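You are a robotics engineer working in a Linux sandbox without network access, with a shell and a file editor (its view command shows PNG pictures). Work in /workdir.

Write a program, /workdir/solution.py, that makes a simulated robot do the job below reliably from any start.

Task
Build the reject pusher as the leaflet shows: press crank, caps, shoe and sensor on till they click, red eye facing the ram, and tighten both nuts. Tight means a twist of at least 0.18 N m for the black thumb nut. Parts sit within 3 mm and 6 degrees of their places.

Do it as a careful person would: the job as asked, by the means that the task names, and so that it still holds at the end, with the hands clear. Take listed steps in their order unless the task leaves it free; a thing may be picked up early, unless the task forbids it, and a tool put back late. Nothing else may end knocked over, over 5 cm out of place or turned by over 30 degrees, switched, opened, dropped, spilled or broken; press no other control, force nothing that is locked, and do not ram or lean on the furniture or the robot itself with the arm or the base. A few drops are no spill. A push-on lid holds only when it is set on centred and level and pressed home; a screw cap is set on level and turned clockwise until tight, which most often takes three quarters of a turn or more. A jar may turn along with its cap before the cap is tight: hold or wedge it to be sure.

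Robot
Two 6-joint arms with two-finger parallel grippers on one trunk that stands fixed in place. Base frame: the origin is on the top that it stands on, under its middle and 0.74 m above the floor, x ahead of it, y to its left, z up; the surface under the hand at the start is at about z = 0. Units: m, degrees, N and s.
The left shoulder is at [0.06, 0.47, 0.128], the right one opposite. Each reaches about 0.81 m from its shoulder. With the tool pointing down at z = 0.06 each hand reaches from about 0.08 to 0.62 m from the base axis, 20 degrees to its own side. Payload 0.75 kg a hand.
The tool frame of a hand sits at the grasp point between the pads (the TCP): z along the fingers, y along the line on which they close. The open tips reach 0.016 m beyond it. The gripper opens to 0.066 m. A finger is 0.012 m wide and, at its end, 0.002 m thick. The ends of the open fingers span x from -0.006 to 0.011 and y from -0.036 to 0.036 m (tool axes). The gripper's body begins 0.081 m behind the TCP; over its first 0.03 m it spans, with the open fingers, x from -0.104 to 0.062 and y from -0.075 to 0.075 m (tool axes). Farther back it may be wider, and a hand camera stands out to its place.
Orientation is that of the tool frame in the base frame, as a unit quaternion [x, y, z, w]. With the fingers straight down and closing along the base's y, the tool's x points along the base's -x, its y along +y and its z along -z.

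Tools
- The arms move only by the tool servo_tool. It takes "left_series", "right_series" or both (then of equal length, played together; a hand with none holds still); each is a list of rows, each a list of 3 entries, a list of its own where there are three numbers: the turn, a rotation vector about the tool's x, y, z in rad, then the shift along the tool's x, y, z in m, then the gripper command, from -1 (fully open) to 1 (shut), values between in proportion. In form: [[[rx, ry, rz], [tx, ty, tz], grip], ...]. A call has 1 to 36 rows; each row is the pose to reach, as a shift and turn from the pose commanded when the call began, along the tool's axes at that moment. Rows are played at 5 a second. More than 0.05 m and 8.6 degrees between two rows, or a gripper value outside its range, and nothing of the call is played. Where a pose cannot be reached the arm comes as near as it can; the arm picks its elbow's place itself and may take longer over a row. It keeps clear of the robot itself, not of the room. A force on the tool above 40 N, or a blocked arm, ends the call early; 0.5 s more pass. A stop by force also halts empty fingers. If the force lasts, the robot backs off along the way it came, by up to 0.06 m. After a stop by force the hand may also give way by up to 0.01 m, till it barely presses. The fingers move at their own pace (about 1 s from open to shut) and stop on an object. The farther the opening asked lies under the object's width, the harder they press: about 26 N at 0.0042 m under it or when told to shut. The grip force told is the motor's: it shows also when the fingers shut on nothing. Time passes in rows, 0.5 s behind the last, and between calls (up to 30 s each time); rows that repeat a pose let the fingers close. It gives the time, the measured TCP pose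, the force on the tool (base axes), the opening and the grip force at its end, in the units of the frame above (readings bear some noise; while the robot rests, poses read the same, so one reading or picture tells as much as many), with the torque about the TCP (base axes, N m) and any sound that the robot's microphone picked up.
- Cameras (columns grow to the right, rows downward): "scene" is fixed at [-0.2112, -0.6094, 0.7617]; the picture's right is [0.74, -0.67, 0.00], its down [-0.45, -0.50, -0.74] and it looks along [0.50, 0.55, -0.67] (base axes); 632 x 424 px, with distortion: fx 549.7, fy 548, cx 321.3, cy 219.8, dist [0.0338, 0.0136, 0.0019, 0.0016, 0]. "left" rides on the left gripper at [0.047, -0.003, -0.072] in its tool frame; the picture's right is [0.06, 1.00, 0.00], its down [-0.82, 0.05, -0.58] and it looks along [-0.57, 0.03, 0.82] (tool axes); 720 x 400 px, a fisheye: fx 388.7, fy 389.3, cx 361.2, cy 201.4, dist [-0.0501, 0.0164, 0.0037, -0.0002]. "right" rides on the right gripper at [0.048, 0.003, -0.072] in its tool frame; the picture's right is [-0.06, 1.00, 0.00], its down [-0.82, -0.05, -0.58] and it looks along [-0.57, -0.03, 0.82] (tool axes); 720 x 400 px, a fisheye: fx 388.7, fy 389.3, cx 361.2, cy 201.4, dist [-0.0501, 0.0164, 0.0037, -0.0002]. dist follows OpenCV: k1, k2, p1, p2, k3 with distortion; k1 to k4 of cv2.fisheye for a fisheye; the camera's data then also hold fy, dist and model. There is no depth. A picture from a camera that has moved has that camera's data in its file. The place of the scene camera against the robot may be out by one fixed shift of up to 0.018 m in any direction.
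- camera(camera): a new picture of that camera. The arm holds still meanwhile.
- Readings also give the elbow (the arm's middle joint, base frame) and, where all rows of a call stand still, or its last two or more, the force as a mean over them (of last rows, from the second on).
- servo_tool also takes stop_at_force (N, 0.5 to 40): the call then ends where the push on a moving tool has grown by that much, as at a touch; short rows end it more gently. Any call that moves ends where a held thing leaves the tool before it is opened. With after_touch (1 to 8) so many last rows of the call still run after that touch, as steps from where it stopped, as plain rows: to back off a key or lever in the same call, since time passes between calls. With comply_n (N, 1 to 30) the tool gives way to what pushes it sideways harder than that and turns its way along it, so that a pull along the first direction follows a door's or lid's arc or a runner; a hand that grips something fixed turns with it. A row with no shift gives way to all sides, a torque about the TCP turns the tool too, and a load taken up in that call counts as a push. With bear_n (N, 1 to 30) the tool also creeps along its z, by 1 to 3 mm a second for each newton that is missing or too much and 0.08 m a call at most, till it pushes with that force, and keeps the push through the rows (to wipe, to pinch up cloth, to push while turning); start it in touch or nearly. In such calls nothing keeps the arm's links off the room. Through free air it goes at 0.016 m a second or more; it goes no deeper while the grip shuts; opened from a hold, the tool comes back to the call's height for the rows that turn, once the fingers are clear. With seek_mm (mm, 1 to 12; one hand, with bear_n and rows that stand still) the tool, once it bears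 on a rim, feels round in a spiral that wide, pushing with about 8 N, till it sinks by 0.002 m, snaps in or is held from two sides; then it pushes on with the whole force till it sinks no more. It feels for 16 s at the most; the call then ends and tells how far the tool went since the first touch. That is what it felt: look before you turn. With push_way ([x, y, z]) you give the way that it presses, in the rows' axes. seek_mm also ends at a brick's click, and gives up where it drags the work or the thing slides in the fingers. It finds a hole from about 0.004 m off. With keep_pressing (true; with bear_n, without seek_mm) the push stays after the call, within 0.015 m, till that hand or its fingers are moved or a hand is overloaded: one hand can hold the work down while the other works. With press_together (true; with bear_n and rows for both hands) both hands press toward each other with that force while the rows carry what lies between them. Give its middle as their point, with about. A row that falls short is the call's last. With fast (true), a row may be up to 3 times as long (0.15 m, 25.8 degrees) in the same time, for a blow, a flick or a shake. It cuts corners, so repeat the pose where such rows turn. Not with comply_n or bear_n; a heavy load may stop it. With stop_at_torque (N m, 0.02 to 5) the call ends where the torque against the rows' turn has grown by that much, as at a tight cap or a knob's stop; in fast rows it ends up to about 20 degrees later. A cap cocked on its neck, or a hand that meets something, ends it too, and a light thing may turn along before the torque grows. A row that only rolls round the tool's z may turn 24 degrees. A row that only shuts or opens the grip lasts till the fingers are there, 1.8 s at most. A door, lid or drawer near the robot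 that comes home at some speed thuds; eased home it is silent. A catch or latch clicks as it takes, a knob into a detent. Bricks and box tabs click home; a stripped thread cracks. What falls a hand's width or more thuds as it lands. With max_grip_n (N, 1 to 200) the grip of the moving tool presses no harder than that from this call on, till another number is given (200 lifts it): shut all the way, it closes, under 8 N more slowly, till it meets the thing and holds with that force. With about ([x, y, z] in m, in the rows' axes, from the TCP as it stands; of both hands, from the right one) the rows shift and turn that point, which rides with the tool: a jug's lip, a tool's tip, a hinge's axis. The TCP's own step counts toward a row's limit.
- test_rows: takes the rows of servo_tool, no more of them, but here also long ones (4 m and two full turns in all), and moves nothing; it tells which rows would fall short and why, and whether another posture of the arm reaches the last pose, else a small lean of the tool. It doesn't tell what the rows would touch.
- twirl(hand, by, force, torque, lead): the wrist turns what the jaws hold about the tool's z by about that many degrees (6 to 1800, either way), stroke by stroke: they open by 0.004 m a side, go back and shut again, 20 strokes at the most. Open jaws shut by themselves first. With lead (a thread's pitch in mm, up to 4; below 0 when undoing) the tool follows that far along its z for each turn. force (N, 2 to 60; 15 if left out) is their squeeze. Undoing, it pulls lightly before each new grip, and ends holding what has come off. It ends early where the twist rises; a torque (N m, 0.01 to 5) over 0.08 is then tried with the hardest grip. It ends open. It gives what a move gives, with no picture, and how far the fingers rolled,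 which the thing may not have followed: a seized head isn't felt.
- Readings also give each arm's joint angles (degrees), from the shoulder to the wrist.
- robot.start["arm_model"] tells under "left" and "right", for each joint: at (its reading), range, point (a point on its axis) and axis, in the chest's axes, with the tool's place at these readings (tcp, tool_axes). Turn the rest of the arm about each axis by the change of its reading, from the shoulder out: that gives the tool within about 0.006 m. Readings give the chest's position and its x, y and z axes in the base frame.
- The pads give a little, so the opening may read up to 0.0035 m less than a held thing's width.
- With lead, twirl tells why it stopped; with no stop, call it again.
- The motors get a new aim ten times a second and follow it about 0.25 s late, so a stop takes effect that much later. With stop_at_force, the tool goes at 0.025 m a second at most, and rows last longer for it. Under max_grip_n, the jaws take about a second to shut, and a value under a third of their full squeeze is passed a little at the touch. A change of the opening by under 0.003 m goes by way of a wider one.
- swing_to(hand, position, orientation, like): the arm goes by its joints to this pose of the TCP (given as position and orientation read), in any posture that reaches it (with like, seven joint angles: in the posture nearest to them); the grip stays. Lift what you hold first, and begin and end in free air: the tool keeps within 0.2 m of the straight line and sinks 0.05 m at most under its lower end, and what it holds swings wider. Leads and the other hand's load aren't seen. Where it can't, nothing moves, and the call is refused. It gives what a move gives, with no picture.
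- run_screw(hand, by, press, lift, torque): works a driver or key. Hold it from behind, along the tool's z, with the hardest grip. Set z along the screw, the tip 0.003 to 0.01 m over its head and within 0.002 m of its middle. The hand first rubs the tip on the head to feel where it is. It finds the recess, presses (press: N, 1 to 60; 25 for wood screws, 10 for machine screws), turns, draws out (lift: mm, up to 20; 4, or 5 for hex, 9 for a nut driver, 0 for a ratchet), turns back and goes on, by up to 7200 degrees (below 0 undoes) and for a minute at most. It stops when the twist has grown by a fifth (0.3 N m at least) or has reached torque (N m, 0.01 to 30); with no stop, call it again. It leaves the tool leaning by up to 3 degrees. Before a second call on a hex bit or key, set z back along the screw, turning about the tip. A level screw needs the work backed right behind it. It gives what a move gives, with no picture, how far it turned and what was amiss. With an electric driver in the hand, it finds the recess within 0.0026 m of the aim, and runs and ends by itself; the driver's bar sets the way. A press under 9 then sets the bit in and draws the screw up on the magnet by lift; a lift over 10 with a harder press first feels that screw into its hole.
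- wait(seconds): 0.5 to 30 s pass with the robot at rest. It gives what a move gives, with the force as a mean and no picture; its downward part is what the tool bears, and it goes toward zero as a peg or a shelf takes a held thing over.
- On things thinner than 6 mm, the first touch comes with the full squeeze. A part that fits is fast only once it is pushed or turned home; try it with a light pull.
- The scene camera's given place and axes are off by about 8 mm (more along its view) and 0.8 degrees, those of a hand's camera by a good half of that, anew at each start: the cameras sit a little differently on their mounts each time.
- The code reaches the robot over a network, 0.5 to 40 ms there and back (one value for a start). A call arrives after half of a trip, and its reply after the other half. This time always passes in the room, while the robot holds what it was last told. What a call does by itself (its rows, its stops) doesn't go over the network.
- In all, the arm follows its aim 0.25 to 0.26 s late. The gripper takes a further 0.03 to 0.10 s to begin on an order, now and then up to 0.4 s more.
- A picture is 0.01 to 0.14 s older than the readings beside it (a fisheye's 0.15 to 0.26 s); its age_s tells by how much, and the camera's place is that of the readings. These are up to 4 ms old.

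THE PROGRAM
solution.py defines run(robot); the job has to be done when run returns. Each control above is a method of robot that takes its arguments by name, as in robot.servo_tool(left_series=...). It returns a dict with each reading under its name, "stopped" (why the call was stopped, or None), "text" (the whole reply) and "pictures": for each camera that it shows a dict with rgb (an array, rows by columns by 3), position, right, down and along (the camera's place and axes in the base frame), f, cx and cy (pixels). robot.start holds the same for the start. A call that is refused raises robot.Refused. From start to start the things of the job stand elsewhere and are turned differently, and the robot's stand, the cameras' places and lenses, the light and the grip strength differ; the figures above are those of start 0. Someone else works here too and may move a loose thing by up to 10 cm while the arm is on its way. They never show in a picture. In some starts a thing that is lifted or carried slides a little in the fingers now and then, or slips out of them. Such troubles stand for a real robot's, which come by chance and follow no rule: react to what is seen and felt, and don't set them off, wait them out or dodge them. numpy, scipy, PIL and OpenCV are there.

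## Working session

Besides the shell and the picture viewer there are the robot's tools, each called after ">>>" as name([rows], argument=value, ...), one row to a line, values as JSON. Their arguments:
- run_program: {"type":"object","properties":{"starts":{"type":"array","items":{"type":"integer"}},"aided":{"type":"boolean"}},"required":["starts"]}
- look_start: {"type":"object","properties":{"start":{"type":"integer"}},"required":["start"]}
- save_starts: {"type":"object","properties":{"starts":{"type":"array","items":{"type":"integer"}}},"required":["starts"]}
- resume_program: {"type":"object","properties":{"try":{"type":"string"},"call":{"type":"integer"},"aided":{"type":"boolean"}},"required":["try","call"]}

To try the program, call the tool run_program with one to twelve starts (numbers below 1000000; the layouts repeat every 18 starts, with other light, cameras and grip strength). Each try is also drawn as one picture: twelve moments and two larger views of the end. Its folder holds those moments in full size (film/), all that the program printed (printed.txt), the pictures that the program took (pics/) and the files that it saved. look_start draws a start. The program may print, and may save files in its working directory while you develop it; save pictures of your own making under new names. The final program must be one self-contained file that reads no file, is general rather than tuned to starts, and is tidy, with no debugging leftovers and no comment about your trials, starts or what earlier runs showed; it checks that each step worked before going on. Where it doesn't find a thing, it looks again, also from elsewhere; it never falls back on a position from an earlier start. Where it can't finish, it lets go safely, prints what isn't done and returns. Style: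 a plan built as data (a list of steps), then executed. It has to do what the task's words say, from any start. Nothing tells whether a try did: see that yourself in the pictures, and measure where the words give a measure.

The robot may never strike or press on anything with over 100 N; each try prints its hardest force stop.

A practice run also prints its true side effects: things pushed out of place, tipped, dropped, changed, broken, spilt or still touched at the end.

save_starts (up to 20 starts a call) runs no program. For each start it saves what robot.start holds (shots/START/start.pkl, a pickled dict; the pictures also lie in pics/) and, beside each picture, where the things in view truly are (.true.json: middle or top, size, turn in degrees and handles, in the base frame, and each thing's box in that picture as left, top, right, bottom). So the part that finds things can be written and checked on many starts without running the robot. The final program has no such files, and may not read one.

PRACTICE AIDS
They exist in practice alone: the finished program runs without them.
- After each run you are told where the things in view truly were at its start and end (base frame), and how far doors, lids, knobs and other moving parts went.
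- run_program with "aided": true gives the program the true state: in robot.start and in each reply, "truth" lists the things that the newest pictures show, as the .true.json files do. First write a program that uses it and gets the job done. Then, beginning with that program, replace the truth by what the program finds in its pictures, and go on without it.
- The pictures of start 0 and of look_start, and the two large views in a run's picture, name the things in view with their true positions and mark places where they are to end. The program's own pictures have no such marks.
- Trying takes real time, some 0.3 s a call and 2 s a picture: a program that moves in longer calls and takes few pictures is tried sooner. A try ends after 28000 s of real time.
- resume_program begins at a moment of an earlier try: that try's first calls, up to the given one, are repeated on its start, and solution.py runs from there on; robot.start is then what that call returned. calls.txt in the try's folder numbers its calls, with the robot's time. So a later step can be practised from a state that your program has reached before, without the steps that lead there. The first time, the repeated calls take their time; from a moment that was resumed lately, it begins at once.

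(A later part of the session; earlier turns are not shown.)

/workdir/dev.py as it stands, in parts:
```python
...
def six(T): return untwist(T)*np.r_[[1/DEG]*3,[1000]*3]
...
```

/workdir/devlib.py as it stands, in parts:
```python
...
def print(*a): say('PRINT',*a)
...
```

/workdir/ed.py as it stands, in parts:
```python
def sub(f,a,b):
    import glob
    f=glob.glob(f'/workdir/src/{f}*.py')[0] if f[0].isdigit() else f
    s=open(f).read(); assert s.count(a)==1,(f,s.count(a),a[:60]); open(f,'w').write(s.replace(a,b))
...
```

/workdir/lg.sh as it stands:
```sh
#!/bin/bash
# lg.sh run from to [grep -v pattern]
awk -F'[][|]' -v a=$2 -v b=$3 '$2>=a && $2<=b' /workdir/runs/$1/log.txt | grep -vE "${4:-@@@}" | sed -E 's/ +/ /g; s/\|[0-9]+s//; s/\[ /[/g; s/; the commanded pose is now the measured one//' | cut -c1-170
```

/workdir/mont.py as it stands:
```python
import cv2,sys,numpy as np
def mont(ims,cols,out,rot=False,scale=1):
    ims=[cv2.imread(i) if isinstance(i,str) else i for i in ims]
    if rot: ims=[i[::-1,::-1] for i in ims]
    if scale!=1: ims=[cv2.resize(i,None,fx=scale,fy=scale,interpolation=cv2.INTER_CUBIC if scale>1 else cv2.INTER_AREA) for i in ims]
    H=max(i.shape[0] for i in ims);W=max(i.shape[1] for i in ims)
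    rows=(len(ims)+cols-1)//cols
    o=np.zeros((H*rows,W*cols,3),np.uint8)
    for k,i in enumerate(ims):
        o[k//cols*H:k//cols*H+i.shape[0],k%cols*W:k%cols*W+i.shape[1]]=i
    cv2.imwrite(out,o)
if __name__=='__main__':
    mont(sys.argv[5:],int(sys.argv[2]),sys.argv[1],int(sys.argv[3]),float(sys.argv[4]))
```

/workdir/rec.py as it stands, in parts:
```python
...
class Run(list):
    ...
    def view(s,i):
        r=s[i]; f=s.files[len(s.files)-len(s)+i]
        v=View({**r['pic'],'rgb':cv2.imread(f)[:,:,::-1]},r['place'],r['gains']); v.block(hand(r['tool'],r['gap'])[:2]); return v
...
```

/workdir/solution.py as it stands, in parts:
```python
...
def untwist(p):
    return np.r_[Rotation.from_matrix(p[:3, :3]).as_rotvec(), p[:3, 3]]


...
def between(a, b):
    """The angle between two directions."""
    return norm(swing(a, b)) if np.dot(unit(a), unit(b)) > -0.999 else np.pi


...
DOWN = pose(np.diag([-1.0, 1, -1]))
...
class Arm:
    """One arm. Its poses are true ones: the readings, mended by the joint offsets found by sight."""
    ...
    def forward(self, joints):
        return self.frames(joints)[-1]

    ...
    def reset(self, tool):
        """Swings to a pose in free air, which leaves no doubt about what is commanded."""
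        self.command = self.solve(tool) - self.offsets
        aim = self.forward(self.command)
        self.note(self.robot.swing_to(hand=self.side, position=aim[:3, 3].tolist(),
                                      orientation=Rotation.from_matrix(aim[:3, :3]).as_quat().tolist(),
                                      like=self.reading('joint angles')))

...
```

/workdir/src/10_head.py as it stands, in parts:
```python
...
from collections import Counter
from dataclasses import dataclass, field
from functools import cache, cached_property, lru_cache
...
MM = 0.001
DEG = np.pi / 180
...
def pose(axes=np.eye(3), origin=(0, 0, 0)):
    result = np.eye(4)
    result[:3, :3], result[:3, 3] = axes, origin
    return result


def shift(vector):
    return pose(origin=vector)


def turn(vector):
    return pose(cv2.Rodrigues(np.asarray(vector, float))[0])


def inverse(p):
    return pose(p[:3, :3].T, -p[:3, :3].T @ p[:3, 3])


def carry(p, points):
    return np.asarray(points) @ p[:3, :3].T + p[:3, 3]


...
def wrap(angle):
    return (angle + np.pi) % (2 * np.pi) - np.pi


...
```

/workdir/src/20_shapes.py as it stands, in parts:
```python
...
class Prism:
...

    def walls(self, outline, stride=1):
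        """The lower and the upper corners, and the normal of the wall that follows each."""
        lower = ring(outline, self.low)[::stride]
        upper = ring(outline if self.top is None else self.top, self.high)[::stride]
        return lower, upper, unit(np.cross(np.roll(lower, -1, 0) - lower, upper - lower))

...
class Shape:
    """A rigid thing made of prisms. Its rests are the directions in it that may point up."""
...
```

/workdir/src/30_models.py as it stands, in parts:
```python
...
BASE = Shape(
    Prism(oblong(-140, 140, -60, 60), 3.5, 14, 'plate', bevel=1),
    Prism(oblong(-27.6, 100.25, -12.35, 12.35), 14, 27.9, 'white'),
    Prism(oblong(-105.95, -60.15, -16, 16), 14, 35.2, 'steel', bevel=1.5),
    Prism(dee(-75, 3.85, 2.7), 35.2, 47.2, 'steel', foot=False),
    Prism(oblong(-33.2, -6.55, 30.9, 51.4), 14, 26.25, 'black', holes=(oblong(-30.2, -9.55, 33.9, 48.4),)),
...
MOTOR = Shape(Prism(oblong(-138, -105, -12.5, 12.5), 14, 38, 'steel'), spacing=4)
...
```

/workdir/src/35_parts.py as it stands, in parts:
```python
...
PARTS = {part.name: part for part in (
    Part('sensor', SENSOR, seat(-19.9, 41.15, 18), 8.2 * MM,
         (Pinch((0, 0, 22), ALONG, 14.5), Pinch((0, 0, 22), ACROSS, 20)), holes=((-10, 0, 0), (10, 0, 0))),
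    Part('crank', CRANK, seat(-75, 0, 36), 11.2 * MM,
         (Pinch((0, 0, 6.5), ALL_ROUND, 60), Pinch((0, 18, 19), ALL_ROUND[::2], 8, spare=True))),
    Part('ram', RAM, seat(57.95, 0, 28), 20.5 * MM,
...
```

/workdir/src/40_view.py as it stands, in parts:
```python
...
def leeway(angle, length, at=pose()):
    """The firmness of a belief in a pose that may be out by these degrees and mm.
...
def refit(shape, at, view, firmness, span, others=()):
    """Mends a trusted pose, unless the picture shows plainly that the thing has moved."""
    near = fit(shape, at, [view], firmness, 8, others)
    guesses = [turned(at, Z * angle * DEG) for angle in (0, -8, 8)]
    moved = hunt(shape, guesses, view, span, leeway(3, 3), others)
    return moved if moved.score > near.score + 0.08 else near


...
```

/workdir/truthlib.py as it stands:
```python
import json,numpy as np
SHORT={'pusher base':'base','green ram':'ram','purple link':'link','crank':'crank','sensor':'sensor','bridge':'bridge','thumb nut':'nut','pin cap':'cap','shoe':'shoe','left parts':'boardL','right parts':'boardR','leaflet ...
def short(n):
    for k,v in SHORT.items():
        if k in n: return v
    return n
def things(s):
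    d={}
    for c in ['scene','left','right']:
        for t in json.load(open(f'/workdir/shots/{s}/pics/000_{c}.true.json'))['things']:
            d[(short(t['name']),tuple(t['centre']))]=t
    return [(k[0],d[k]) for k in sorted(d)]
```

```bash
cd /workdir; cat sim.py ed.py rec.py; ls runs | tail -12
```

```text
# offline check of the planner on the true layouts
from dev import *
from truthlib import things
SH=dict(sensor=SENSOR,crank=CRANK,ram=RAM,bridge=BRIDGE,nut=NUT,link=LINK,cap=CAP,shoe=SHOE)
def tpose(t): return shift([*t['centre'][:2],max(0,t['foot_top_z'][0])])@turn(Z*t['yaw']*DEG)
def teleport(self,path,free=True,rest=2): self.joints=np.array(path[-1]); self.rows=getattr(self,'rows',0)+len(path); return ''
Arm.follow=teleport
def bench_of(s):
    b=Bench(Fake(pickle.load(open(f'shots/{s}/start.pkl','rb')))); T=things(s); T=T if len(T)==14 else things(s+18)
    for n,t in T:
        at=tpose(t)
        if n=='base': b.base=at
        elif n=='leaflet': b.leaflet=[(leaflet(436),at@turn(Z*90*DEG)@shift([-.0965,0,0]))]
        elif n.startswith('board'): b.boards.append((BOARD,at))
        else:
            up=Z if t['tilt']<40 else carry(turn(X*t['tilt']*DEG*(-1 if n=='ram' else 1)),Z)
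            b.loose.append(Loose(SH[n],SH[n].laid(up,t['yaw']*DEG,at[:3,3]+Z*(.008 if 0<t['tilt']<40 else 0))))
    for a in b.arms: a.joints=a.solve(a.home); a.reply=dict(a.reply)
    return b
def setgap(a,g): a.reply[a.side+'_gripper_width']=min(OPEN,g)
if __name__=='__main__':
  for s in eval(sys.argv[1]):
    b=bench_of(s); line=f'{s}:'; t0=time.time()
    for part in PARTS.values():
        goal=(b.base@part.seat)[:3,3]; item=min((i for i in b.loose if i.shape is part.shape),key=lambda i:norm(i.at[:3,3]-goal)); line+=' | '+part.name.split()[-1]
        try:
          for k in range(4):
            mid=carry(item.at,part.shape.middle); a=b.nearest_arm(mid); V=viewpoints(a,b.room(),mid,.135+.6*part.shape.radius,3)
            for v in V: b.go(a,v)
            R=[unit(mid-(v@a.mount)[:3,3]) for v in V]; spread=max([between(p,q) for p in R for q in R],default=0)/DEG
            if spread<40: line+=f' (v{len(V)} {spread:.0f})'
            room=b.room(item); takes=ways_to_take(b.arms,room,part,item.at); m=way_to_seat(takes,room,part,b.base) or way_to_spot(takes,room,part,Z,b.nearest_arm(goal),item.at[:3,3])
            if not m: line+=f' NONE({len(takes)})'; break
            a=m.arm; line+=f' {a.side[0].upper()}'+(f'{m.grip.lean/DEG:.0f}' if m.grip.lean else '')+('' if m.seat is not None else f'w{m.grip.width*1000:.0f}>{m.target[:2,3]}')
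            b.go(a,item.at@drawn_back(part.shape,m.grip,.025)); b.loose.remove(item); a.load=(part.shape,inverse(m.grip.at)); setgap(a,m.grip.width); a.joints=a.nearest(shift(.024*Z)@item.at@m.grip.at)
            b.go(a,shift(Z*(.022 if m.seat is None else max(CRUISE-part.seat[2,3],part.entry+.02)))@m.target@m.grip.at)
            a.load=None; a.joints=a.nearest(shift(Z*.03*(m.seat is not None))@m.target@drawn_back(part.shape,m.grip,.018)); setgap(a,OPEN)
            if m.seat is not None: break
            item=Loose(part.shape,m.target); b.loose.append(item)
        except Setback as e: line+=' ERR '+str(e); a.load=None; a.joints=a.solve(a.home)
        if item in b.loose: b.loose.remove(item)
        b.mounted[part.name]=part.seat
    print(line,f'{time.time()-t0:.0f}s',sum(a.rows for a in b.arms)/5,flush=True)
def sub(f,a,b):
    import glob
    f=glob.glob(f'/workdir/src/{f}*.py')[0] if f[0].isdigit() else f
    s=open(f).read(); assert s.count(a)==1,(f,s.count(a),a[:60]); open(f,'w').write(s.replace(a,b))
def cut(f,a,b,new):
    """replace from the start of a up to (not including) b"""
    import glob
    f=glob.glob(f'/workdir/src/{f}*.py')[0] if f[0].isdigit() else f
    s=open(f).read(); i=s.index(a); j=s.index(b,i+1) if b else len(s); open(f,'w').write(s[:i]+new+s[j:])
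from dev import *
import os
class Run(list):
    def __init__(s,name):
        s.dir=glob.glob(f'/workdir/runs/{name}')[0]; list.__init__(s,pickle.load(open(s.dir+'/log.pkl','rb')))
        s.files=sorted([f for f in glob.glob(s.dir+'/pics/*.png') if not os.path.basename(f).startswith('000')],key=lambda f:int(os.path.basename(f).split('_')[0]))
    def view(s,i):
        r=s[i]; f=s.files[len(s.files)-len(s)+i]
        v=View({**r['pic'],'rgb':cv2.imread(f)[:,:,::-1]},r['place'],r['gains']); v.block(hand(r['tool'],r['gap'])[:2]); return v
def solids(L): return [(globals()[n],at) for n,at in L]
def tile(v,items,centre,half,out=300,text='',gain=1.1,others=()):
    c=np.clip(v.project(centre),half,v.size-half) if centre is not None else v.size/2
    im=draw(v,items,out/2/half,(c[0]-half,c[1]-half,c[0]+half,c[1]+half),gain,others)[::-1,::-1].copy()
    cv2.putText(im,text,(2,12),0,.45,(0,0,255),1); return im
def show(R,idx,half=100,cols=4,out=300,fits=True):
    ims=[]
    for i in idx:
        r=R[i]; F=[(globals()[f[0]],f[1]) for f in r['fits']]; small=min(F,key=lambda f:f[0].radius) if F else None
        ims.append(tile(R.view(i),F if fits else [],carry(small[1],small[0].middle) if F else None,half,out,f"{i} {r['tag']} "+' '.join(f'{f[2]:.2f}' for f in r['fits'])))
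    return ims
if __name__=='__main__':
    R=Run(sys.argv[1])
    if len(sys.argv)==2: print([(i,r['tag']) for i,r in enumerate(R)])
    else:
        a=[eval(a) for a in sys.argv[3:]]; mont(show(R,eval(sys.argv[2]),*a),a[1] if len(a)>1 else 4,'/workdir/v/a.png')
019_start15
019_start16
019_start3
019_start5
019_start6
019_start9
020_start1
020_start15
020_start16
020_start5
020_start6
020_start9
```

View /workdir/start0/pics/000_scene.png

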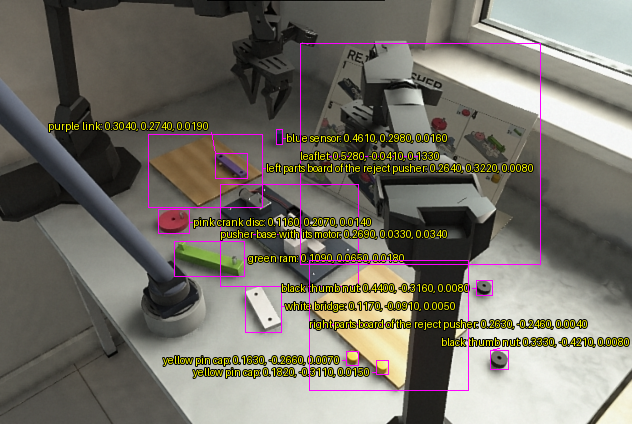

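```bash
cd /workdir && grep -n "STEP\|PRINT\|SEAT" runs/020_start1/log.txt | cut -c1-150; ./lg.sh 020_start1 200 400 'refit|sight' | head -120
```

```text
1:[0|0s|p-1] STEP survey cpu 1 rss 100 04:34:55
5:[71|145s|p31] STEP sensor cpu 49 rss 220 04:38:50
22:[115|247s|p41]   SEAT sensor 1.7 score 0.64 [ 0.1 -0.2  0.  -0.1 -0.   1.7] clicked True
23:[115|247s|p41] STEP crank cpu 53 rss 220 04:40:28
38:[149|306s|p50]   SEAT crank 1.8 score 0.78 [-0.1 -0.1  0.  -0.2  0.1  1.8] clicked True
39:[149|306s|p50] STEP ram cpu 57 rss 220 04:41:29
65:[222|419s|p64]   SEAT ram 0.3 score 0.58 [-0.4  0.2  0.2 -0.1  0.3  0.3] clicked False
66:[222|419s|p64] STEP bridge cpu 63 rss 220 04:43:21
84:[278|504s|p74]   SEAT bridge 0.7 score 0.78 [ 0.   0.2 -0.   0.4  0.   0.7] clicked False
85:[278|504s|p74] STEP first nut cpu 68 rss 220 04:44:43
127:[386|697s|p87]   SEAT first nut -0.4 score 0.66 [ 0.  -0.   0.1  0.  -0.1 -0.4] clicked False
128:[386|697s|p87] STEP second nut cpu 76 rss 220 04:48:08
142:[441|803s|p99] PRINT second nut: the fingers did not get round the part
143:[446|810s|p99] STEP link cpu 84 rss 220 04:49:34
161:[491|883s|p108]   SEAT link 2.6 score 0.70 [ 0.2  0.   0.  -0.4 -0.1  2.6] clicked False
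162:[491|883s|p108] PRINT link: it does not sit in its place
163:[496|890s|p108] STEP crank cap cpu 88 rss 220 04:50:46
195:[573|1009s|p122]   SEAT crank cap 0.4 score 0.66 [-0.1  0.1 -0.   0.1 -0.2  0.4] clicked True
196:[573|1009s|p122] STEP ram cap cpu 96 rss 220 04:52:40
214:[639|1113s|p131]   SEAT ram cap -2.7 score 0.68 [ 0.1  0.   0.  -0.9 -0.2 -2.7] clicked True
215:[639|1113s|p131] PRINT ram cap: it does not sit in its place
216:[644|1120s|p131] STEP shoe cpu 103 rss 220 04:54:02
222:[663|1155s|p136] PRINT shoe: the right arm fell short
[204|p61] lower from [0.8 0.1 24.5]
[213|p61] lowered; left [0.1 0.2 2.3] F [5.8, -19.3, -0.5]
[215|p62] lay_in RAM 0.39 n290 [0. -0. 0.2 0.6 0.4 0. ]
[217|p63] lay_in RAM 0.30 n291 [0. -0. 0.5 0.3 0.4 0. ]
[222|p64] SEAT ram 0.3 score 0.58 [-0.4 0.2 0.2 -0.1 0.3 0.3] clicked False
[222|p64] STEP bridge cpu 63 rss 220 04:43:21
[228|p67] identify BRIDGE 0.90 marks 0.97 tilt 0 yaw 143 [356.7 24.5 5.6] foot 0.6 3
[228|p67] pick left w30 open50 lean0 cost0.0 q [-56.7 43.3 63.4 -0. 73.2 69.8] -> seat [-71.4 48. 45.2 -0.3 86.8 -74.8]
[239|p70] held [0. -0.2 -0. -0.1 0.1 -1.7] gap 0.0288 32.7
[248|p72] lower from [0.2 -0.1 22. ]
[250|p72] lowered; left [0.5 0.1 21.3] F [4.0, -13.3, -1.4]
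[269|p73] lower from [0.2 -0.1 22.4]
[273|p73] lowered; left [-0.1 0.6 9.4] F [6.9, -19.8, -0.5]
[278|p74] SEAT bridge 0.7 score 0.78 [0. 0.2 -0. 0.4 0. 0.7] clicked False
[278|p74] STEP first nut cpu 68 rss 220 04:44:43
[285|p77] identify NUT 0.77 marks 0.50 tilt 0 yaw -96 [376.6 -213.7 8.2] foot 0.6 3
[285|p77] pick right w26 open46 lean0 cost0.0 q [39. 20.1 104. 0. 55.9 0.4] -> seat [63.1 23.9 85.3 0.6 71.3 -45.5]
[296|p80] held [0. 0. 0. 0.7 -0. -1.9] gap 0.0249 33.1
[302|p82] lower from [-0.1 0. 11.6]
[304|p82] lowered; left [-0.4 0.2 9.4] F [2.2, 5.6, 14.7]
[310|p84] lower from [-0. -0.1 12.4]
[312|p84] lowered; left [-0.2 0.6 9.1] F [-2.7, -2.8, 5.9]
[327|p86] lower from [0.2 -0. 11.2]
[329|p86] lowered; left [-0.3 -0.7 8.7] F [3.3, 4.4, 13.5]
[330|p86] push 3 z 84.1 [3.8, 4.8, 14.1]
[332|p86] roll 161 False [263.7 -63.8 83.4] [0.7, -0.4, 10.3] 0.07 0.0252
[337|p86] roll 160 False [263.5 -63.9 77. ] [-1.9, -1.2, -3.7] 0.04 0.0252
[342|p86] roll 160 False [263.7 -62.9 75.3] [-7.8, -13.3, -0.9] 0.08 0.0243
[347|p86] roll 160 False [263.1 -64. 77.8] [1.9, 0.0, -2.5] 0.07 0.0237
[352|p86] roll 161 False [264.9 -61.1 75.3] [-2.7, -5.2, 0.7] 0.02 0.0237
[357|p86] roll 160 False [262.4 -66.2 77.1] [2.2, 0.8, -1.2] 0.07 0.0237
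[365|p86] roll 160 False [263.9 -61. 75.5] [-2.5, -6.4, 0.1] 0.03 0.0237
[370|p86] ~ stopped in row 4 (right hand): the torque grew by the amount asked
[370|p86] roll -101 True [263.1 -63.2 78.4] [-3.6, -5.8, 0.1] -0.17 0.0237
[376|p86] roll -156 False [262.5 -64.2 77.9] [1.4, 3.4, -0.8] 0.23 0.0246
[377|p86] roll -150 False [262.3 -64.2 78. ] [4.1, 8.5, 6.0] 0.06 0.024
[378|p86] roll -145 False [262.7 -63.8 77.9] [4.4, 9.3, 4.3] 0.16 0.0231
[379|p86] roll -141 False [262.4 -63.8 78. ] [-0.2, -1.9, 0.6] 0.24 0.0231
[380|p86] roll -136 False [262.2 -63.7 78. ] [-1.6, -2.7, -0.1] 0.36 0.0231
[381|p86] roll -131 False [262. -63.6 77.9] [-2.1, -2.3, 0.1] 0.45 0.0231
[386|p87] SEAT first nut -0.4 score 0.66 [0. -0. 0.1 0. -0.1 -0.4] clicked False
[386|p87] STEP second nut cpu 76 rss 220 04:48:08
[393|p90] identify NUT 0.86 marks 0.89 tilt 90 yaw 7 [322.4 -413.5 13.1] foot 0.1 3
[393|p90] pick right w26 open46 lean90 cost0.0 q [12.2 1.9 130.6 0.6 53.6 -83.8] -> [407.6 -400. 13. ] [11.6 10.8 117.8 0. 51.5 11.6]
```

```bash
cd /workdir && ./lg.sh 020_start1 392 446 'sight' ; ./lg.sh 020_start1 500 645 'refit|sight'; grep -c . runs/020_start*/log.txt; grep -h "PRINT" runs/020_start*/log.txt | cut -c1-120
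```

```text
[393|p90] identify NUT 0.86 marks 0.89 tilt 90 yaw 7 [322.4 -413.5 13.1] foot 0.1 3
[393|p90] pick right w26 open46 lean90 cost0.0 q [12.2 1.9 130.6 0.6 53.6 -83.8] -> [407.6 -400. 13. ] [11.6 10.8 117.8 0. 51.5 11.6]
[396|p91] refit NUT 0.78 n194 [-0.1 -0. -0. -0. 0. -0.7]
[403|p92] refit NUT 0.76 n184 [-0. -0. -0. -0.1 0.3 -0.1]
[410|p93] refit NUT 0.76 n126 [-0. 0.1 -0. 0.3 -0. 0.1]
[410|p93] held [-0. 0.3 0. 0.4 -0. -0.2] gap 0.0237 33.1
[412|p94] refit NUT 0.72 n128 [-0. 0. -0. -0. 0.1 0.1]
[413|p94] lower from [-0.4 0.9 7.8]
[414|p94] lowered; left [2.9 1.8 7.2] F [-10.4, -2.4, 1.6]
[423|p97] identify NUT 0.75 marks 0.77 tilt 90 yaw 169 [403.1 -388.5 12.8] foot -0.2 3
[423|p97] pick right w26 open46 lean53 cost0.0 q [30.7 3.8 142.3 -79.5 29.8 -83.3] -> [420. -380. 0.] [-3.4 40.1 86.7 32.3 96.7 -147.6]
[425|p98] refit NUT 0.85 n187 [0.3 -0. -0. -0. -0.1 -0. ]
[435|p99] refit NUT 0.77 n189 [0. 0. -0. -0. 0.3 0.2]
[441|p99] PRINT second nut: the fingers did not get round the part
[446|p99] STEP link cpu 84 rss 220 04:49:34
[504|p111] identify CAP 0.75 marks 0.50 tilt 2 yaw 75 [180.3 -189. 13.9] foot 7.0 3
[504|p111] pick right w18 open38 lean0 cost0.0 q [65.3 5.1 125.6 2.7 50.5 4. ] -> seat [70.8 51.7 36.9 0.3 91.7 143. ]
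[524|p114] held [0. -0.2 0. 0. -0. -0. ] gap 0.0165 32.5
[558|p119] lower from [0.2 -0.5 9. ]
[561|p119] ~ heard: snap
[562|p119] ~ heard: pop
[562|p119] lowered; left [0.1 -0.2 3.5] F [7.5, 24.5, 2.2]
[563|p119] push 12 z 75.4 [2.9, 9.0, 5.8]
[564|p119] ~ heard: snap
[564|p119] push 18 z 74.4 [5.3, 17.9, 13.3]
[573|p122] SEAT crank cap 0.4 score 0.66 [-0.1 0.1 -0. 0.1 -0.2 0.4] clicked True
[573|p122] STEP ram cap cpu 96 rss 220 04:52:40
[580|p125] identify CAP 0.75 marks 0.50 tilt 0 yaw -40 [272.4 -413. 7.3] foot 0.8 3
[580|p125] pick right w18 open38 lean0 cost0.0 q [15.7 -9. 144.5 0. 44.5 -49.1] -> seat [70.1 31.6 73.3 -0.3 75. -7.6]
[606|p128] held [-0.1 -0.6 8. 0.8 -0.6 -1.1] gap 0.0171 33.2
[629|p130] lower from [-0. -0.3 11.2]
[633|p130] lowered; left [0. -0.2 1.6] F [-0.5, -6.2, 6.3]
[634|p130] ~ heard: snap
[634|p130] push 12 z 73.2 [-0.8, -2.5, 15.7]
[639|p131] SEAT ram cap -2.7 score 0.68 [0.1 0. 0. -0.9 -0.2 -2.7] clicked True
[639|p131] PRINT ram cap: it does not sit in its place
[644|p131] STEP shoe cpu 103 rss 220 04:54:02
runs/020_start1/log.txt:223
runs/020_start15/log.txt:65
runs/020_start16/log.txt:370
runs/020_start5/log.txt:214
runs/020_start6/log.txt:215
runs/020_start9/log.txt:243
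[441|803s|p99] PRINT second nut: the fingers did not get round the part
[491|883s|p108] PRINT link: it does not sit in its place
[639|1113s|p131] PRINT ram cap: it does not sit in its place
[663|1155s|p136] PRINT shoe: the right arm fell short
[174|349s|p57] PRINT ram: the right arm has no free way
[639|1110s|p108] PRINT second nut: it fell off its stud
[937|1460s|p140] PRINT link: it would not go on
[1000|1557s|p149] PRINT crank cap: it did not click
[1025|1612s|p156] PRINT ram cap: the base is not where it was seen
[1051|1668s|p163] PRINT shoe: the base is not where it was seen
[577|1050s|p105] PRINT crank cap: the right arm has no free way
[650|1167s|p114] PRINT ram cap: it does not sit in its place
[395|743s|p96] PRINT first nut: it fell off its stud
[424|811s|p103] PRINT second nut: the base is not where it was seen
[509|955s|p119] PRINT crank cap: the fingers did not get round the part
[579|1058s|p130] PRINT ram cap: it does not sit in its place
[105|239s|p39] PRINT sensor: it did not click
[560|1052s|p114] PRINT link: it does not sit in its place
[573|1083s|p117] PRINT crank cap: no hand can get at it
[712|1377s|p145] PRINT ram cap: it could not be set upright within reach
```

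```bash
cd /workdir && for r in 017_start* ; do :; done; for f in runs/017_start*/log.txt runs/020_start*/log.txt; do echo -n "$(echo $f | cut -d/ -f2): "; awk '/STEP/{if(n)printf "%s=%d ",n,c; n=$3 ($4=="nut"||$4=="cap"?$4:""); c=0} /lower from/{c++} END{printf "%s=%d\n",n,c}' $f; done
cat > drift.py <<'E'
from dev import *
import os
for d in sorted(glob.glob('runs/'+sys.argv[1])):
    L=[]
    for f in sorted(glob.glob(d+'/state_*.pkl'),key=lambda f:int(re.findall(r'state_(\d+)',f)[0])):
        st=pickle.load(open(f,'rb')); m=st['mounted']
        if st['name'] in('crank cap','ram cap','shoe'): L.append(' '.join(f"{n} {six(inverse(PARTS[n].seat)@m[n])[2:5].round(1)}" for n in('crank','ram') if n in m))
    print(d,' | '.join(L))
E
python drift.py '020*'; python -c "
import pickle;s=pickle.load(open('shots/0/start.pkl','rb'))
for k,v in s['arm_model']['right'].items(): print(k,v if not isinstance(v,list) or len(str(v))<200 else [j.get('range') for j in v])"; cat dev.py | head -40; cat truthlib.py
```

```text
017_start0: survey=0 sensor=1 crank=1 ram=1 bridge=1 firstnut=1 secondnut=1
017_start10: survey=0 sensor=1 crank=0
017_start11: survey=0 sensor=1 crank=0
020_start1: survey=0 sensor=1 crank=1 ram=1 bridge=2 firstnut=3 secondnut=1 link=1 crankcap=1 ramcap=1 shoe=0
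020_start15: survey=0 sensor=1 crank=1 ram=0
020_start16: survey=0 sensor=1 crank=4 ram=1 bridge=1 firstnut=1 secondnut=2 link=9 crankcap=1 ramcap=0 shoe=0
020_start5: survey=0 sensor=1 crank=1 ram=1 bridge=1 firstnut=1 secondnut=1 link=1 crankcap=1 ramcap=1 shoe=1
020_start6: survey=0 sensor=3 crank=1 ram=1 bridge=1 firstnut=1 secondnut=0 link=1 crankcap=0 ramcap=2 shoe=1
020_start9: survey=0 sensor=1 crank=1 ram=1 bridge=1 firstnut=2 secondnut=3 link=1 crankcap=0 ramcap=4 shoe=1
runs/020_start1 crank [ 0.   0.4 -0.2] ram [-0.3 -1.   0.4] | crank [-0.   0.  -0.5] ram [-0.3 -1.   0.4] | crank [-0.   0.  -0.5] ram [-0.2 -0.9 -0.2]
runs/020_start15 
runs/020_start16 crank [0. 0. 0.] ram [0. 0. 0.] | crank [0. 0. 0.] ram [0. 0. 0.] | crank [0. 0. 0.] ram [0. 0. 0.]
runs/020_start5 crank [-0.   0.2  0.1] ram [-0.   0.5 -0.3] | crank [-0.   0.2  0.1] ram [-0.   0.5 -0.3] | crank [-0.   0.2  0.1] ram [-0.1  0.3 -0.1]
runs/020_start6 crank [-0.   0.2 -1.7] ram [-0.  -1.5 -0.3] | crank [-0.   0.2 -1.7] ram [-0.  -1.5 -0.3] | crank [-0.   0.2 -1.7] ram [ 0.1 -1.8 -0.2]
runs/020_start9 crank [-0.   0.3 -0.3] ram [-0.2  3.2  0.1] | crank [-0.   0.3 -0.3] ram [-0.2  3.2  0.1] | crank [-0.   0.3 -0.3] ram [-0.2  3.2  0.1]
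at [51.23, 13.26, 0.0, 74.21, 0.03, 93.32, 51.12]
range [[-175.0, 175.0], [-104.0, 70.0], [0.0, 0.0], [2.0, 178.0], [-175.0, 175.0], [-105.0, 126.0], [-175.0, 175.0]]
point [[0.06, -0.47, -0.048], [0.06, -0.47, 0.0], [0.06, -0.47, 0.0], [0.1394, -0.3712, 0.2784], [0.2645, -0.2154, 0.2872], [0.327, -0.1375, 0.2917], [0.3261, -0.1386, 0.1869]]
axis [[0.0, 0.0, 1.0], [-0.7797, 0.6262, 0.0], [0.0, 0.0, 0.0], [-0.7797, 0.6262, 0.0], [0.6255, 0.7789, 0.0443], [-0.7797, 0.6261, 0.0006], [-0.009, -0.0103, -0.9999]]
slides [False, False, False, False, False, False, False]
tcp [0.3253, -0.1395, 0.0919]
tool_axes [[-1.0, -0.0012, 0.0082], [-0.0013, 0.9999, -0.0103], [-0.0082, -0.0103, -0.9999]]
import glob,pickle,time,json,sys
for f in sorted(glob.glob('/workdir/src/[0-9]*.py')): exec(compile(open(f).read(),f,'exec'))
from mont import mont
np.set_printoptions(precision=2,suppress=True,linewidth=200)
def draw(view,items,scale=2,crop=None,gain=1,others=()):
    im=cv2.resize(np.clip(view.rgb*gain,0,255).astype(np.uint8)[:,:,::-1],None,fx=scale,fy=scale,interpolation=cv2.INTER_CUBIC)
    for k,(shape,at) in enumerate(items):
        t=Trace(shape,at,view,list(others)+[i for j,i in enumerate(items) if j!=k])
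        for p,o in zip(t.pixels,t.outline):
            q=tuple(int(round(v)) for v in (p+.5)*scale-.5)
            cv2.circle(im,q,1 if scale>=2 else 0,(0,255,255) if o else (255,255,0),-1)
    if crop is not None:
        x0,y0,x1,y1=[int(c*scale) for c in crop]; im=im[max(0,y0):y1,max(0,x0):x1]
    return im
def six(T): return untwist(T)*np.r_[[1/DEG]*3,[1000]*3]
def refine(build,par,free,views,poses,rounds=4,reach=6,sig=1.5):
    par=dict(par); p0=dict(par)
    for it in range(rounds):
        sh=build(**par); alt=[build(**{**par,k:par[k]+1e-4}) for k in free]
        idx={tuple(p):i for i,p in enumerate(sh.points)}
        D=np.stack([(a.points-sh.points)/1e-4 for a in alt],2)
        H=np.eye(len(free))/sig**2; g=np.array([p0[k]-par[k] for k in free])/sig**2; sc=[]
        for i,v in enumerate(views):
            f=fit(sh,poses[i],[v],leeway(10,30),5); poses[i]=f.at; sc.append(f.score)
            if f.score<0.2: continue
            t=Trace(sh,f.at,v).search(reach); m,w,J=t.compare(f.at,max(1.2,reach*0.7**(it+1)))
            Jp=np.einsum('nk,nkp->np',J[:,3:],D[t.chosen])
            A=J.T*w@J+leeway(10,30);B=J.T*w@Jp;K=np.linalg.solve(A,B)
            H+=Jp.T*w@Jp-B.T@K; g+=Jp.T*w@m-K.T@(J.T*w@m)
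        d=np.linalg.solve(H,g)
        for k,x in zip(free,d): par[k]+=x
    print('scores',np.array(sc)); sd=np.sqrt(np.diag(np.linalg.inv(H)))
    print(', '.join(f'{k}={par[k]:.2f}({s:.2f})' for k,s in zip(free,sd)))
    return par
class Fake:
    def __init__(s,start): s.start=start
import json,numpy as np
SHORT={'pusher base':'base','green ram':'ram','purple link':'link','crank':'crank','sensor':'sensor','bridge':'bridge','thumb nut':'nut','pin cap':'cap','shoe':'shoe','left parts':'boardL','right parts':'boardR','leaflet':'leaflet'}
def short(n):
    for k,v in SHORT.items():
        if k in n: return v
    return n
def things(s):
    d={}
    for c in ['scene','left','right']:
        for t in json.load(open(f'/workdir/shots/{s}/pics/000_{c}.true.json'))['things']:
            d[(short(t['name']),tuple(t['centre']))]=t
    return [(k[0],d[k]) for k in sorted(d)]
```

```bash
cd /workdir && ls runs/020_start9 runs/020_start9/film | head -50; cat runs/020_start9/printed.txt | head -20; cat > rel.py <<'E'
# true places of mounted parts in the base's frame, from aided logs
from rec import *
from truthlib import short
for d in sorted(glob.glob('runs/'+sys.argv[1])):
    R=pickle.load(open(d+'/log.pkl','rb')); last={}; print(d)
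    for i,r in enumerate(R):
        T=r['truth'] or []; T=T['things'] if isinstance(T,dict) else T
        b=[t for t in T if short(t['name'])=='base']
        if not b: continue
        B=shift([*b[0]['centre'][:2],0])@turn(Z*b[0]['yaw']*DEG)
        for t in T:
            n=short(t['name'])
            if n in sys.argv[2:]:
                p=carry(inverse(B),t['centre'])*1000
                if abs(p[1])<50 and p[2]>25 and p[2]<70 and (n not in last or norm(p-last[n])>1.5): last[n]=p; print('  ',i,r['tag'],n,p.round(1),round(wrap((t['yaw']-b[0]['yaw'])*DEG)/DEG,1),t['tilt'])
E
python rel.py '020_start[169]' ram link; python rel.py '020_start16' ram link
```

```text
runs/020_start9:
calls.txt
film
film.png
log.pkl
log.txt
mot.pkl
pics
printed.txt
solution.py
state_0.pkl
state_113.pkl
state_149.pkl
state_202.pkl
state_246.pkl
state_363.pkl
state_505.pkl
state_565.pkl
state_578.pkl
state_70.pkl
state_717.pkl

runs/020_start9/film:
00_0s.png
01_43s.png
02_85s.png
03_177s.png
04_264s.png
05_372s.png
06_465s.png
07_644s.png
08_897s.png
09_1114s.png
10_1302s.png
11_1476s.png
runs/020_start1
   62 lay_in ram [57.1  0.  47. ] 1.0 0
   108 leave link [-35.7   8.3  52. ] -12.0 0
   120 leave ram [58.1  1.  46. ] 1.0 0
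runs/020_start6
   74 lay_in ram [57. -1. 46.] 0.0 0
   109 pick_up link [-233.    -8.3   43. ] 4.0 0
   114 leave link [-36.7   9.5  52. ] -13.0 0
runs/020_start9
   58 lay_in ram [59.1 -0.  47. ] 0.0 1
   59 lay_in ram [61.3 -0.3 48. ] 0.0 1
   60 leave ram [60.5  0.2 46. ] 0.0 0
   114 leave ram [58.2  0.5 46. ] 0.0 0
   114 leave link [-35.7   9.6  52. ] -13.0 0
runs/020_start16
   67 lay_in ram [56.1 -0.3 46. ] 0.0 0
   70 lay_in ram [57.3 -1.1 47. ] 0.0 0
```

```bash
cd /workdir && ./lg.sh 020_start16 625 720 'roll' | cut -c1-130 | head -50; python rec.py 020_start16 '[114,115,116,118]' 170 2 500
```

```text
[632|p108] ~ stopped in row 7 (left hand): the torque grew by the amount asked
[639|p108] PRINT second nut: it fell off its stud
[646|p108] STEP link cpu 95 rss 220 04:53:45
[653|p111] identify LINK 0.85 marks 0.50 tilt 0 yaw 89 [310.5 212.6 20.4] foot 16.4 3
[653|p111] pick left w18 open38 lean0 cost0.8 q [-46.2 11.4 114.2 0. 54.4 44.3] -> seat [-81.4 37.4 64.6 0.4 77.9 -146.7]
[655|p112] refit LINK 0.87 n182 [-0. 0. -0. 1. -0. 0.1]
[659|p113] refit LINK 0.83 n186 [-0. 0. 0. -0.2 0.2 0.2]
[663|p114] refit LINK 0.83 n158 [-0. 0. -0. -0.5 -0. 0.9]
[663|p114] held [-0. 0.1 0. -0.6 0. -0.8] gap 0.0169 30.1
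[665|p115] refit LINK 0.76 n160 [0. -0.1 0.1 0.6 -0. -0.6]
[665|p115] refit BASE 0.35 n156 [1. 0.2 0.5 -2.2 -10.4 0.3]
[665|p115] sight CRANK 0.04 n37 [-0. 0. 0. 0.6 0.1 -0. ]
[665|p115] sight RAM 0.10 n122 [-0. 0. 0. -0.6 -0.1 0. ]
[678|p116] refit LINK 0.78 n160 [-0. 0. 0. 0. 0. 0.]
[678|p116] refit BASE 0.36 n171 [-0.1 0. 0.2 2. -0.3 -0.4]
[678|p116] sight CRANK 0.03 n41 [-0. 0. -0. 0.4 -0.6 0. ]
[678|p116] sight RAM 0.07 n136 [0. -0. -0. -0.8 0.7 -0. ]
[689|p117] refit LINK 0.80 n159 [-0. 0. 0. 0. -0. -0.]
[689|p117] refit BASE 0.37 n178 [-0.2 0.1 0. 0.2 0. -0.3]
[689|p117] sight CRANK 0.03 n33 [-0. -0. 0. -0.1 0.3 -0. ]
[689|p117] sight RAM 0.15 n143 [-0. 0. 0. -0.3 0.7 -0. ]
[693|p117] lower from [0.3 0.2 20.4]
[695|p117] lowered; left [0.1 -0.5 18.7] F [-0.3, 6.0, 5.5]
[707|p118] refit LINK 0.72 n157 [-0. -0.3 -0.1 0.6 -0. -0.1]
[707|p118] refit BASE 0.36 n177 [-0.2 0.3 0. 0. 0.4 -0.2]
[707|p118] sight CRANK 0.03 n33 [-0. 0. 0. -0.1 0.3 -0. ]
[707|p118] sight RAM 0.14 n149 [-0. 0. 0. -0.2 0.6 -0. ]
[714|p119] refit LINK 0.76 n156 [-0. -0.2 0. 0. 0. 0.1]
[714|p119] refit BASE 0.35 n153 [0. 0.1 -0.3 -0.1 -0.8 0.2]
[714|p119] sight CRANK 0.03 n33 [0. -0. -0. -0.2 0.3 -0. ]
[714|p119] sight RAM 0.15 n149 [-0. 0. 0. 0.3 -0.5 0. ]
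[716|p120] refit LINK 0.76 n156 [0. -0.2 0. -0.1 0. 0.1]
[716|p120] refit BASE 0.35 n181 [-0.2 0.1 0.1 0. 0.5 0.1]
[716|p120] sight CRANK 0.03 n33 [-0. -0. 0. -0.6 0. -0. ]
[716|p120] sight RAM 0.15 n152 [-0. -0. 0. 0.5 -0.8 0. ]
```

View /workdir/v/a.png

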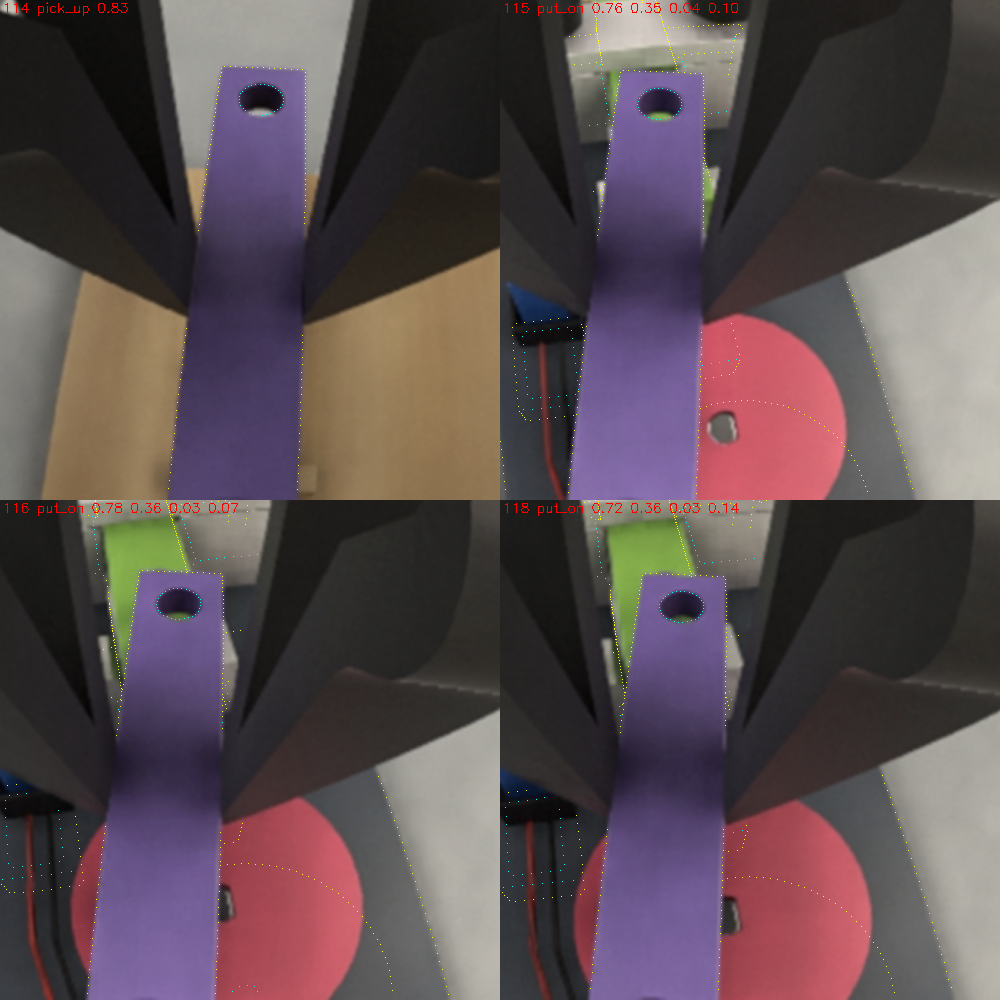

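```bash
cd /workdir && cp -r src src_v020 && python - <<'E'
from ed import *
sub('10','from dataclasses import dataclass, field','from dataclasses import dataclass, field, replace')
sub('20','''    def walls(self, outline, stride=1):''','''    def moved(self, at):
        """The same prism at an upright pose."""
        def move(outline):
            return outline @ at[:2, :2].T + at[:2, 3] / MM

        return replace(self, outline=move(self.outline), low=self.low + at[2, 3] / MM, high=self.high + at[2, 3] / MM,
                       holes=tuple(map(move, self.holes)), pieces=tuple(map(move, self.pieces)),
                       top=None if self.top is None else move(self.top))

    def walls(self, outline, stride=1):''')
open('src/35_parts.py','a').write('''@cache
def built(names):
    """The base with these parts on it, as one shape."""
    return Shape(*BASE.prisms, *[prism.moved(PARTS[name].seat) for name in names for prism in PARTS[name].shape.prisms],
                 spacing=2.5)


''')
E
tail -12 src/35_parts.py; cat > comp.py <<'E'
from rec import *
from truthlib import short
import os
names=list(PARTS)
for run in sys.argv[1:]:
    R=Run(run); S=sorted((int(re.findall(r'state_(\d+)',f)[0]),pickle.load(open(f,'rb'))) for f in glob.glob(R.dir+'/state_*.pkl')); print(run); seen=Counter()
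    for i,r in enumerate(R):
        if r['tag']!='put_on': continue
        st=[s for c,s in S if c<r['call']][-1]; seen[st['name']]+=1
        if seen[st['name']]>3: continue
        F={f[0]:f for f in r['fits'][:2]}
        if 'BASE' not in F: continue
        load=r['fits'][0]; v=R.view(i); sh=built(tuple(st['mounted'])); at=F['BASE'][3]; others=[(globals()[load[0]],load[1]),(MOTOR,at)]
        t0=time.time(); f=refit(sh,at,v,leeway(0.3,3),30,others); dt=time.time()-t0
        b=[t for t in r['truth'] if short(t['name'])=='base'][0]; B=shift([*b['centre'][:2],0])@turn(Z*b['yaw']*DEG)
        p=(PARTS[st['name']].seat)[:3,3]; T=r['tool'][:3,:3].T
        print(f"  {i} {st['name']:10s} old {F['BASE'][2]:.2f}",(T@(carry(F['BASE'][1],p)-carry(B,p))*1000).round(1),f"new {f.score:.2f} n{f.count}",(T@(carry(f.at,p)-carry(B,p))*1000).round(1),f'{dt:.1f}s')
E
python comp.py 020_start16 020_start9
```

```text
    Part('shoe', SHOE, seat(119.05, 0, 48), 16 * MM,
         (Pinch((-7, 0, 11), ALONG, 52), Pinch((-5.5, 0, 11), ACROSS, 27, spare=True)),
         holes=((-7, 0, 0),), carriers=('ram',)))}


@cache
def built(names):
    """The base with these parts on it, as one shape."""
    return Shape(*BASE.prisms, *[prism.moved(PARTS[name].seat) for name in names for prism in PARTS[name].shape.prisms],
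                 spacing=2.5)


020_start16
  38 sensor     old 0.71 [ 0.2  6.5 -0.9] new 0.71 n288 [ 0.2  6.5 -0.9] 0.1s
  39 sensor     old 0.74 [ 0.2  6.4 -0.7] new 0.74 n234 [ 0.2  6.4 -0.7] 0.2s
  54 crank      old 0.68 [ 1.6 -4.9 -0. ] new 0.67 n528 [ 1.5 -4.9 -0.1] 0.2s
  55 crank      old 0.65 [ 1.4 -4.9 -0.3] new 0.65 n600 [ 1.4 -4.9 -0.4] 0.2s
  56 crank      old 0.64 [ 1.4 -4.8 -0.3] new 0.64 n606 [ 1.4 -4.8 -0.3] 0.2s
  65 ram        old 0.73 [-0.7  7.1 -0.5] new 0.70 n247 [-0.7  7.1 -0.6] 0.2s
  66 ram        old 0.62 [-0.4  7.2 -0.6] new 0.66 n310 [-0.4  7.2 -0.6] 0.2s
  78 bridge     old 0.69 [ 7.7  0.7 -1.2] new 0.68 n700 [ 8.   0.5 -1.1] 0.3s
  79 bridge     old 0.72 [ 7.2  0.7 -1.2] new 0.65 n618 [ 7.6  0.4 -1.2] 0.3s
  80 bridge     old 0.66 [7.2 1.8 0.5] new 0.64 n628 [7.7 1.5 0.5] 0.3s
  90 first nut  old 0.69 [-4.1  5.8 -0.8] new 0.60 n625 [-3.5  6.3 -0.8] 0.3s
  91 first nut  old 0.73 [-4.1  5.7 -1.1] new 0.65 n570 [-3.6  6.1 -1.1] 0.4s
  106 second nut old 0.67 [ 1.3  7.3 -0.7] new 0.63 n716 [ 1.7  7.1 -0.4] 0.4s
  107 second nut old 0.68 [ 1.   6.9 -0.7] new 0.61 n690 [ 1.5  6.9 -0.3] 0.4s
  108 second nut old 0.69 [ 0.9  6.8 -0.8] new 0.61 n687 [ 1.3  7.  -0.4] 0.4s
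  115 link       old 0.35 [ 23.1 -11.8  -1. ] new 0.21 n406 [ 7.3 -4.7 -7.2] 0.3s
  116 link       old 0.36 [ 21.1 -11.7  -0.7] new 0.19 n413 [ 24.1 -12.2  -0.5] 0.3s
  117 link       old 0.37 [ 20.9 -11.4  -0.5] new 0.19 n427 [ 21.  -11.3  -0.5] 0.3s
  147 crank cap  old 0.35 [26.4 -9.   0.2] new 0.31 n667 [ 6.1 -6.6 -0.8] 0.3s
  148 crank cap  old 0.35 [27.3 -9.4  0.2] new 0.28 n534 [ 7.6 -6.3 -0.6] 0.3s
  149 crank cap  old 0.37 [27.6 -9.2  0.3] new 0.19 n526 [27.4 -9.3  0.2] 0.4s
  156 ram cap    old 0.19 [26.  -2.2  0. ] new 0.18 n476 [16.5 -4.8 -2. ] 0.3s
  163 shoe       old 0.08 [27.7 -5.9  3.4] new 0.08 n139 [27.8 -6.4  1.3] 0.3s
020_start9
  38 sensor     old 0.70 [ 5.6 -5.7  2.6] new 0.70 n600 [ 5.6 -5.7  2.6] 0.2s
  39 sensor     old 0.61 [ 5.4 -5.9  2.6] new 0.61 n478 [ 5.4 -5.9  2.6] 0.2s
  46 crank      old 0.56 [-7.5 -3.7  0.5] new 0.56 n495 [-7.5 -3.7  0.5] 0.2s
  47 crank      old 0.55 [-7.7 -3.7  0.4] new 0.55 n529 [-7.7 -3.7  0.4] 0.2s
  55 ram        old 0.72 [5.6 5.7 1. ] new 0.61 n342 [5.9 5.4 0.1] 0.2s
  56 ram        old 0.61 [5.5 5.4 0.6] new 0.65 n264 [5.5 5.4 0.6] 0.2s
  57 ram        old 0.62 [5.7 5.6 0.8] new 0.65 n268 [5.7 5.6 0.8] 0.2s
  67 bridge     old 0.63 [-4.   5.6 -3. ] new 0.57 n544 [-3.6  5.8 -3. ] 0.3s
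  68 bridge     old 0.65 [-4.   5.6 -2.9] new 0.56 n562 [-3.5  5.8 -2.8] 0.2s
  83 first nut  old 0.74 [ 1.6  7.7 -0. ] new 0.56 n623 [ 1.6  7.4 -0. ] 0.2s
  84 first nut  old 0.75 [ 1.9  7.7 -0.2] new 0.57 n561 [ 1.8  7.6 -0.1] 0.3s
  99 second nut old 0.72 [6.9 5.  0.4] new 0.53 n592 [ 7.3  4.9 -0.6] 0.2s
  100 second nut old 0.77 [ 6.8  4.7 -0.1] new 0.57 n559 [ 7.   4.6 -0.7] 0.2s
  101 second nut old 0.74 [6.9 4.6 0. ] new 0.57 n559 [ 7.   4.5 -0.7] 0.2s
  112 link       old 0.56 [-6.5 -3.8  0.4] new 0.55 n376 [-6.7 -4.   0.2] 0.2s
  113 link       old 0.62 [-6.7 -3.7  0.3] new 0.55 n408 [-6.8 -4.   0.1] 0.2s
  152 shoe       old 0.70 [5.1 5.6 2.8] new 0.52 n452 [5.4 5.3 2.3] 0.3s
  153 shoe       old 0.69 [5.4 5.7 2.7] new 0.48 n356 [5.6 5.3 2.4] 0.2s
```

```bash
cd /workdir && cat src/*.py > solution.py && cat >> solution.py <<'E'
import pickle
def run(robot):
    a=Arm(robot,'right'); a.reset(shift([.25,-.33,.2])@DOWN); rng=np.random.default_rng(0); out=[]
    while len(out)<420:
        q=np.array([rng.uniform(0,80),rng.uniform(-30,15),rng.uniform(128,160),rng.uniform(-80,80),rng.uniform(12,110),rng.uniform(-160,160)])*DEG
        T=a.forward(q)
        if not .02<T[2,3]<.14 or between(T[:3,2],-Z)>50*DEG: continue
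        row=untwist(inverse(a.forward(a.command))@T).tolist()
        r=robot.test_rows(right_series=[[row[:3],row[3:],-1]])
        out.append((q,r['text']))
    pickle.dump(out,open('rows.pkl','wb')); print(r)
E
```

```text
(no output)
```

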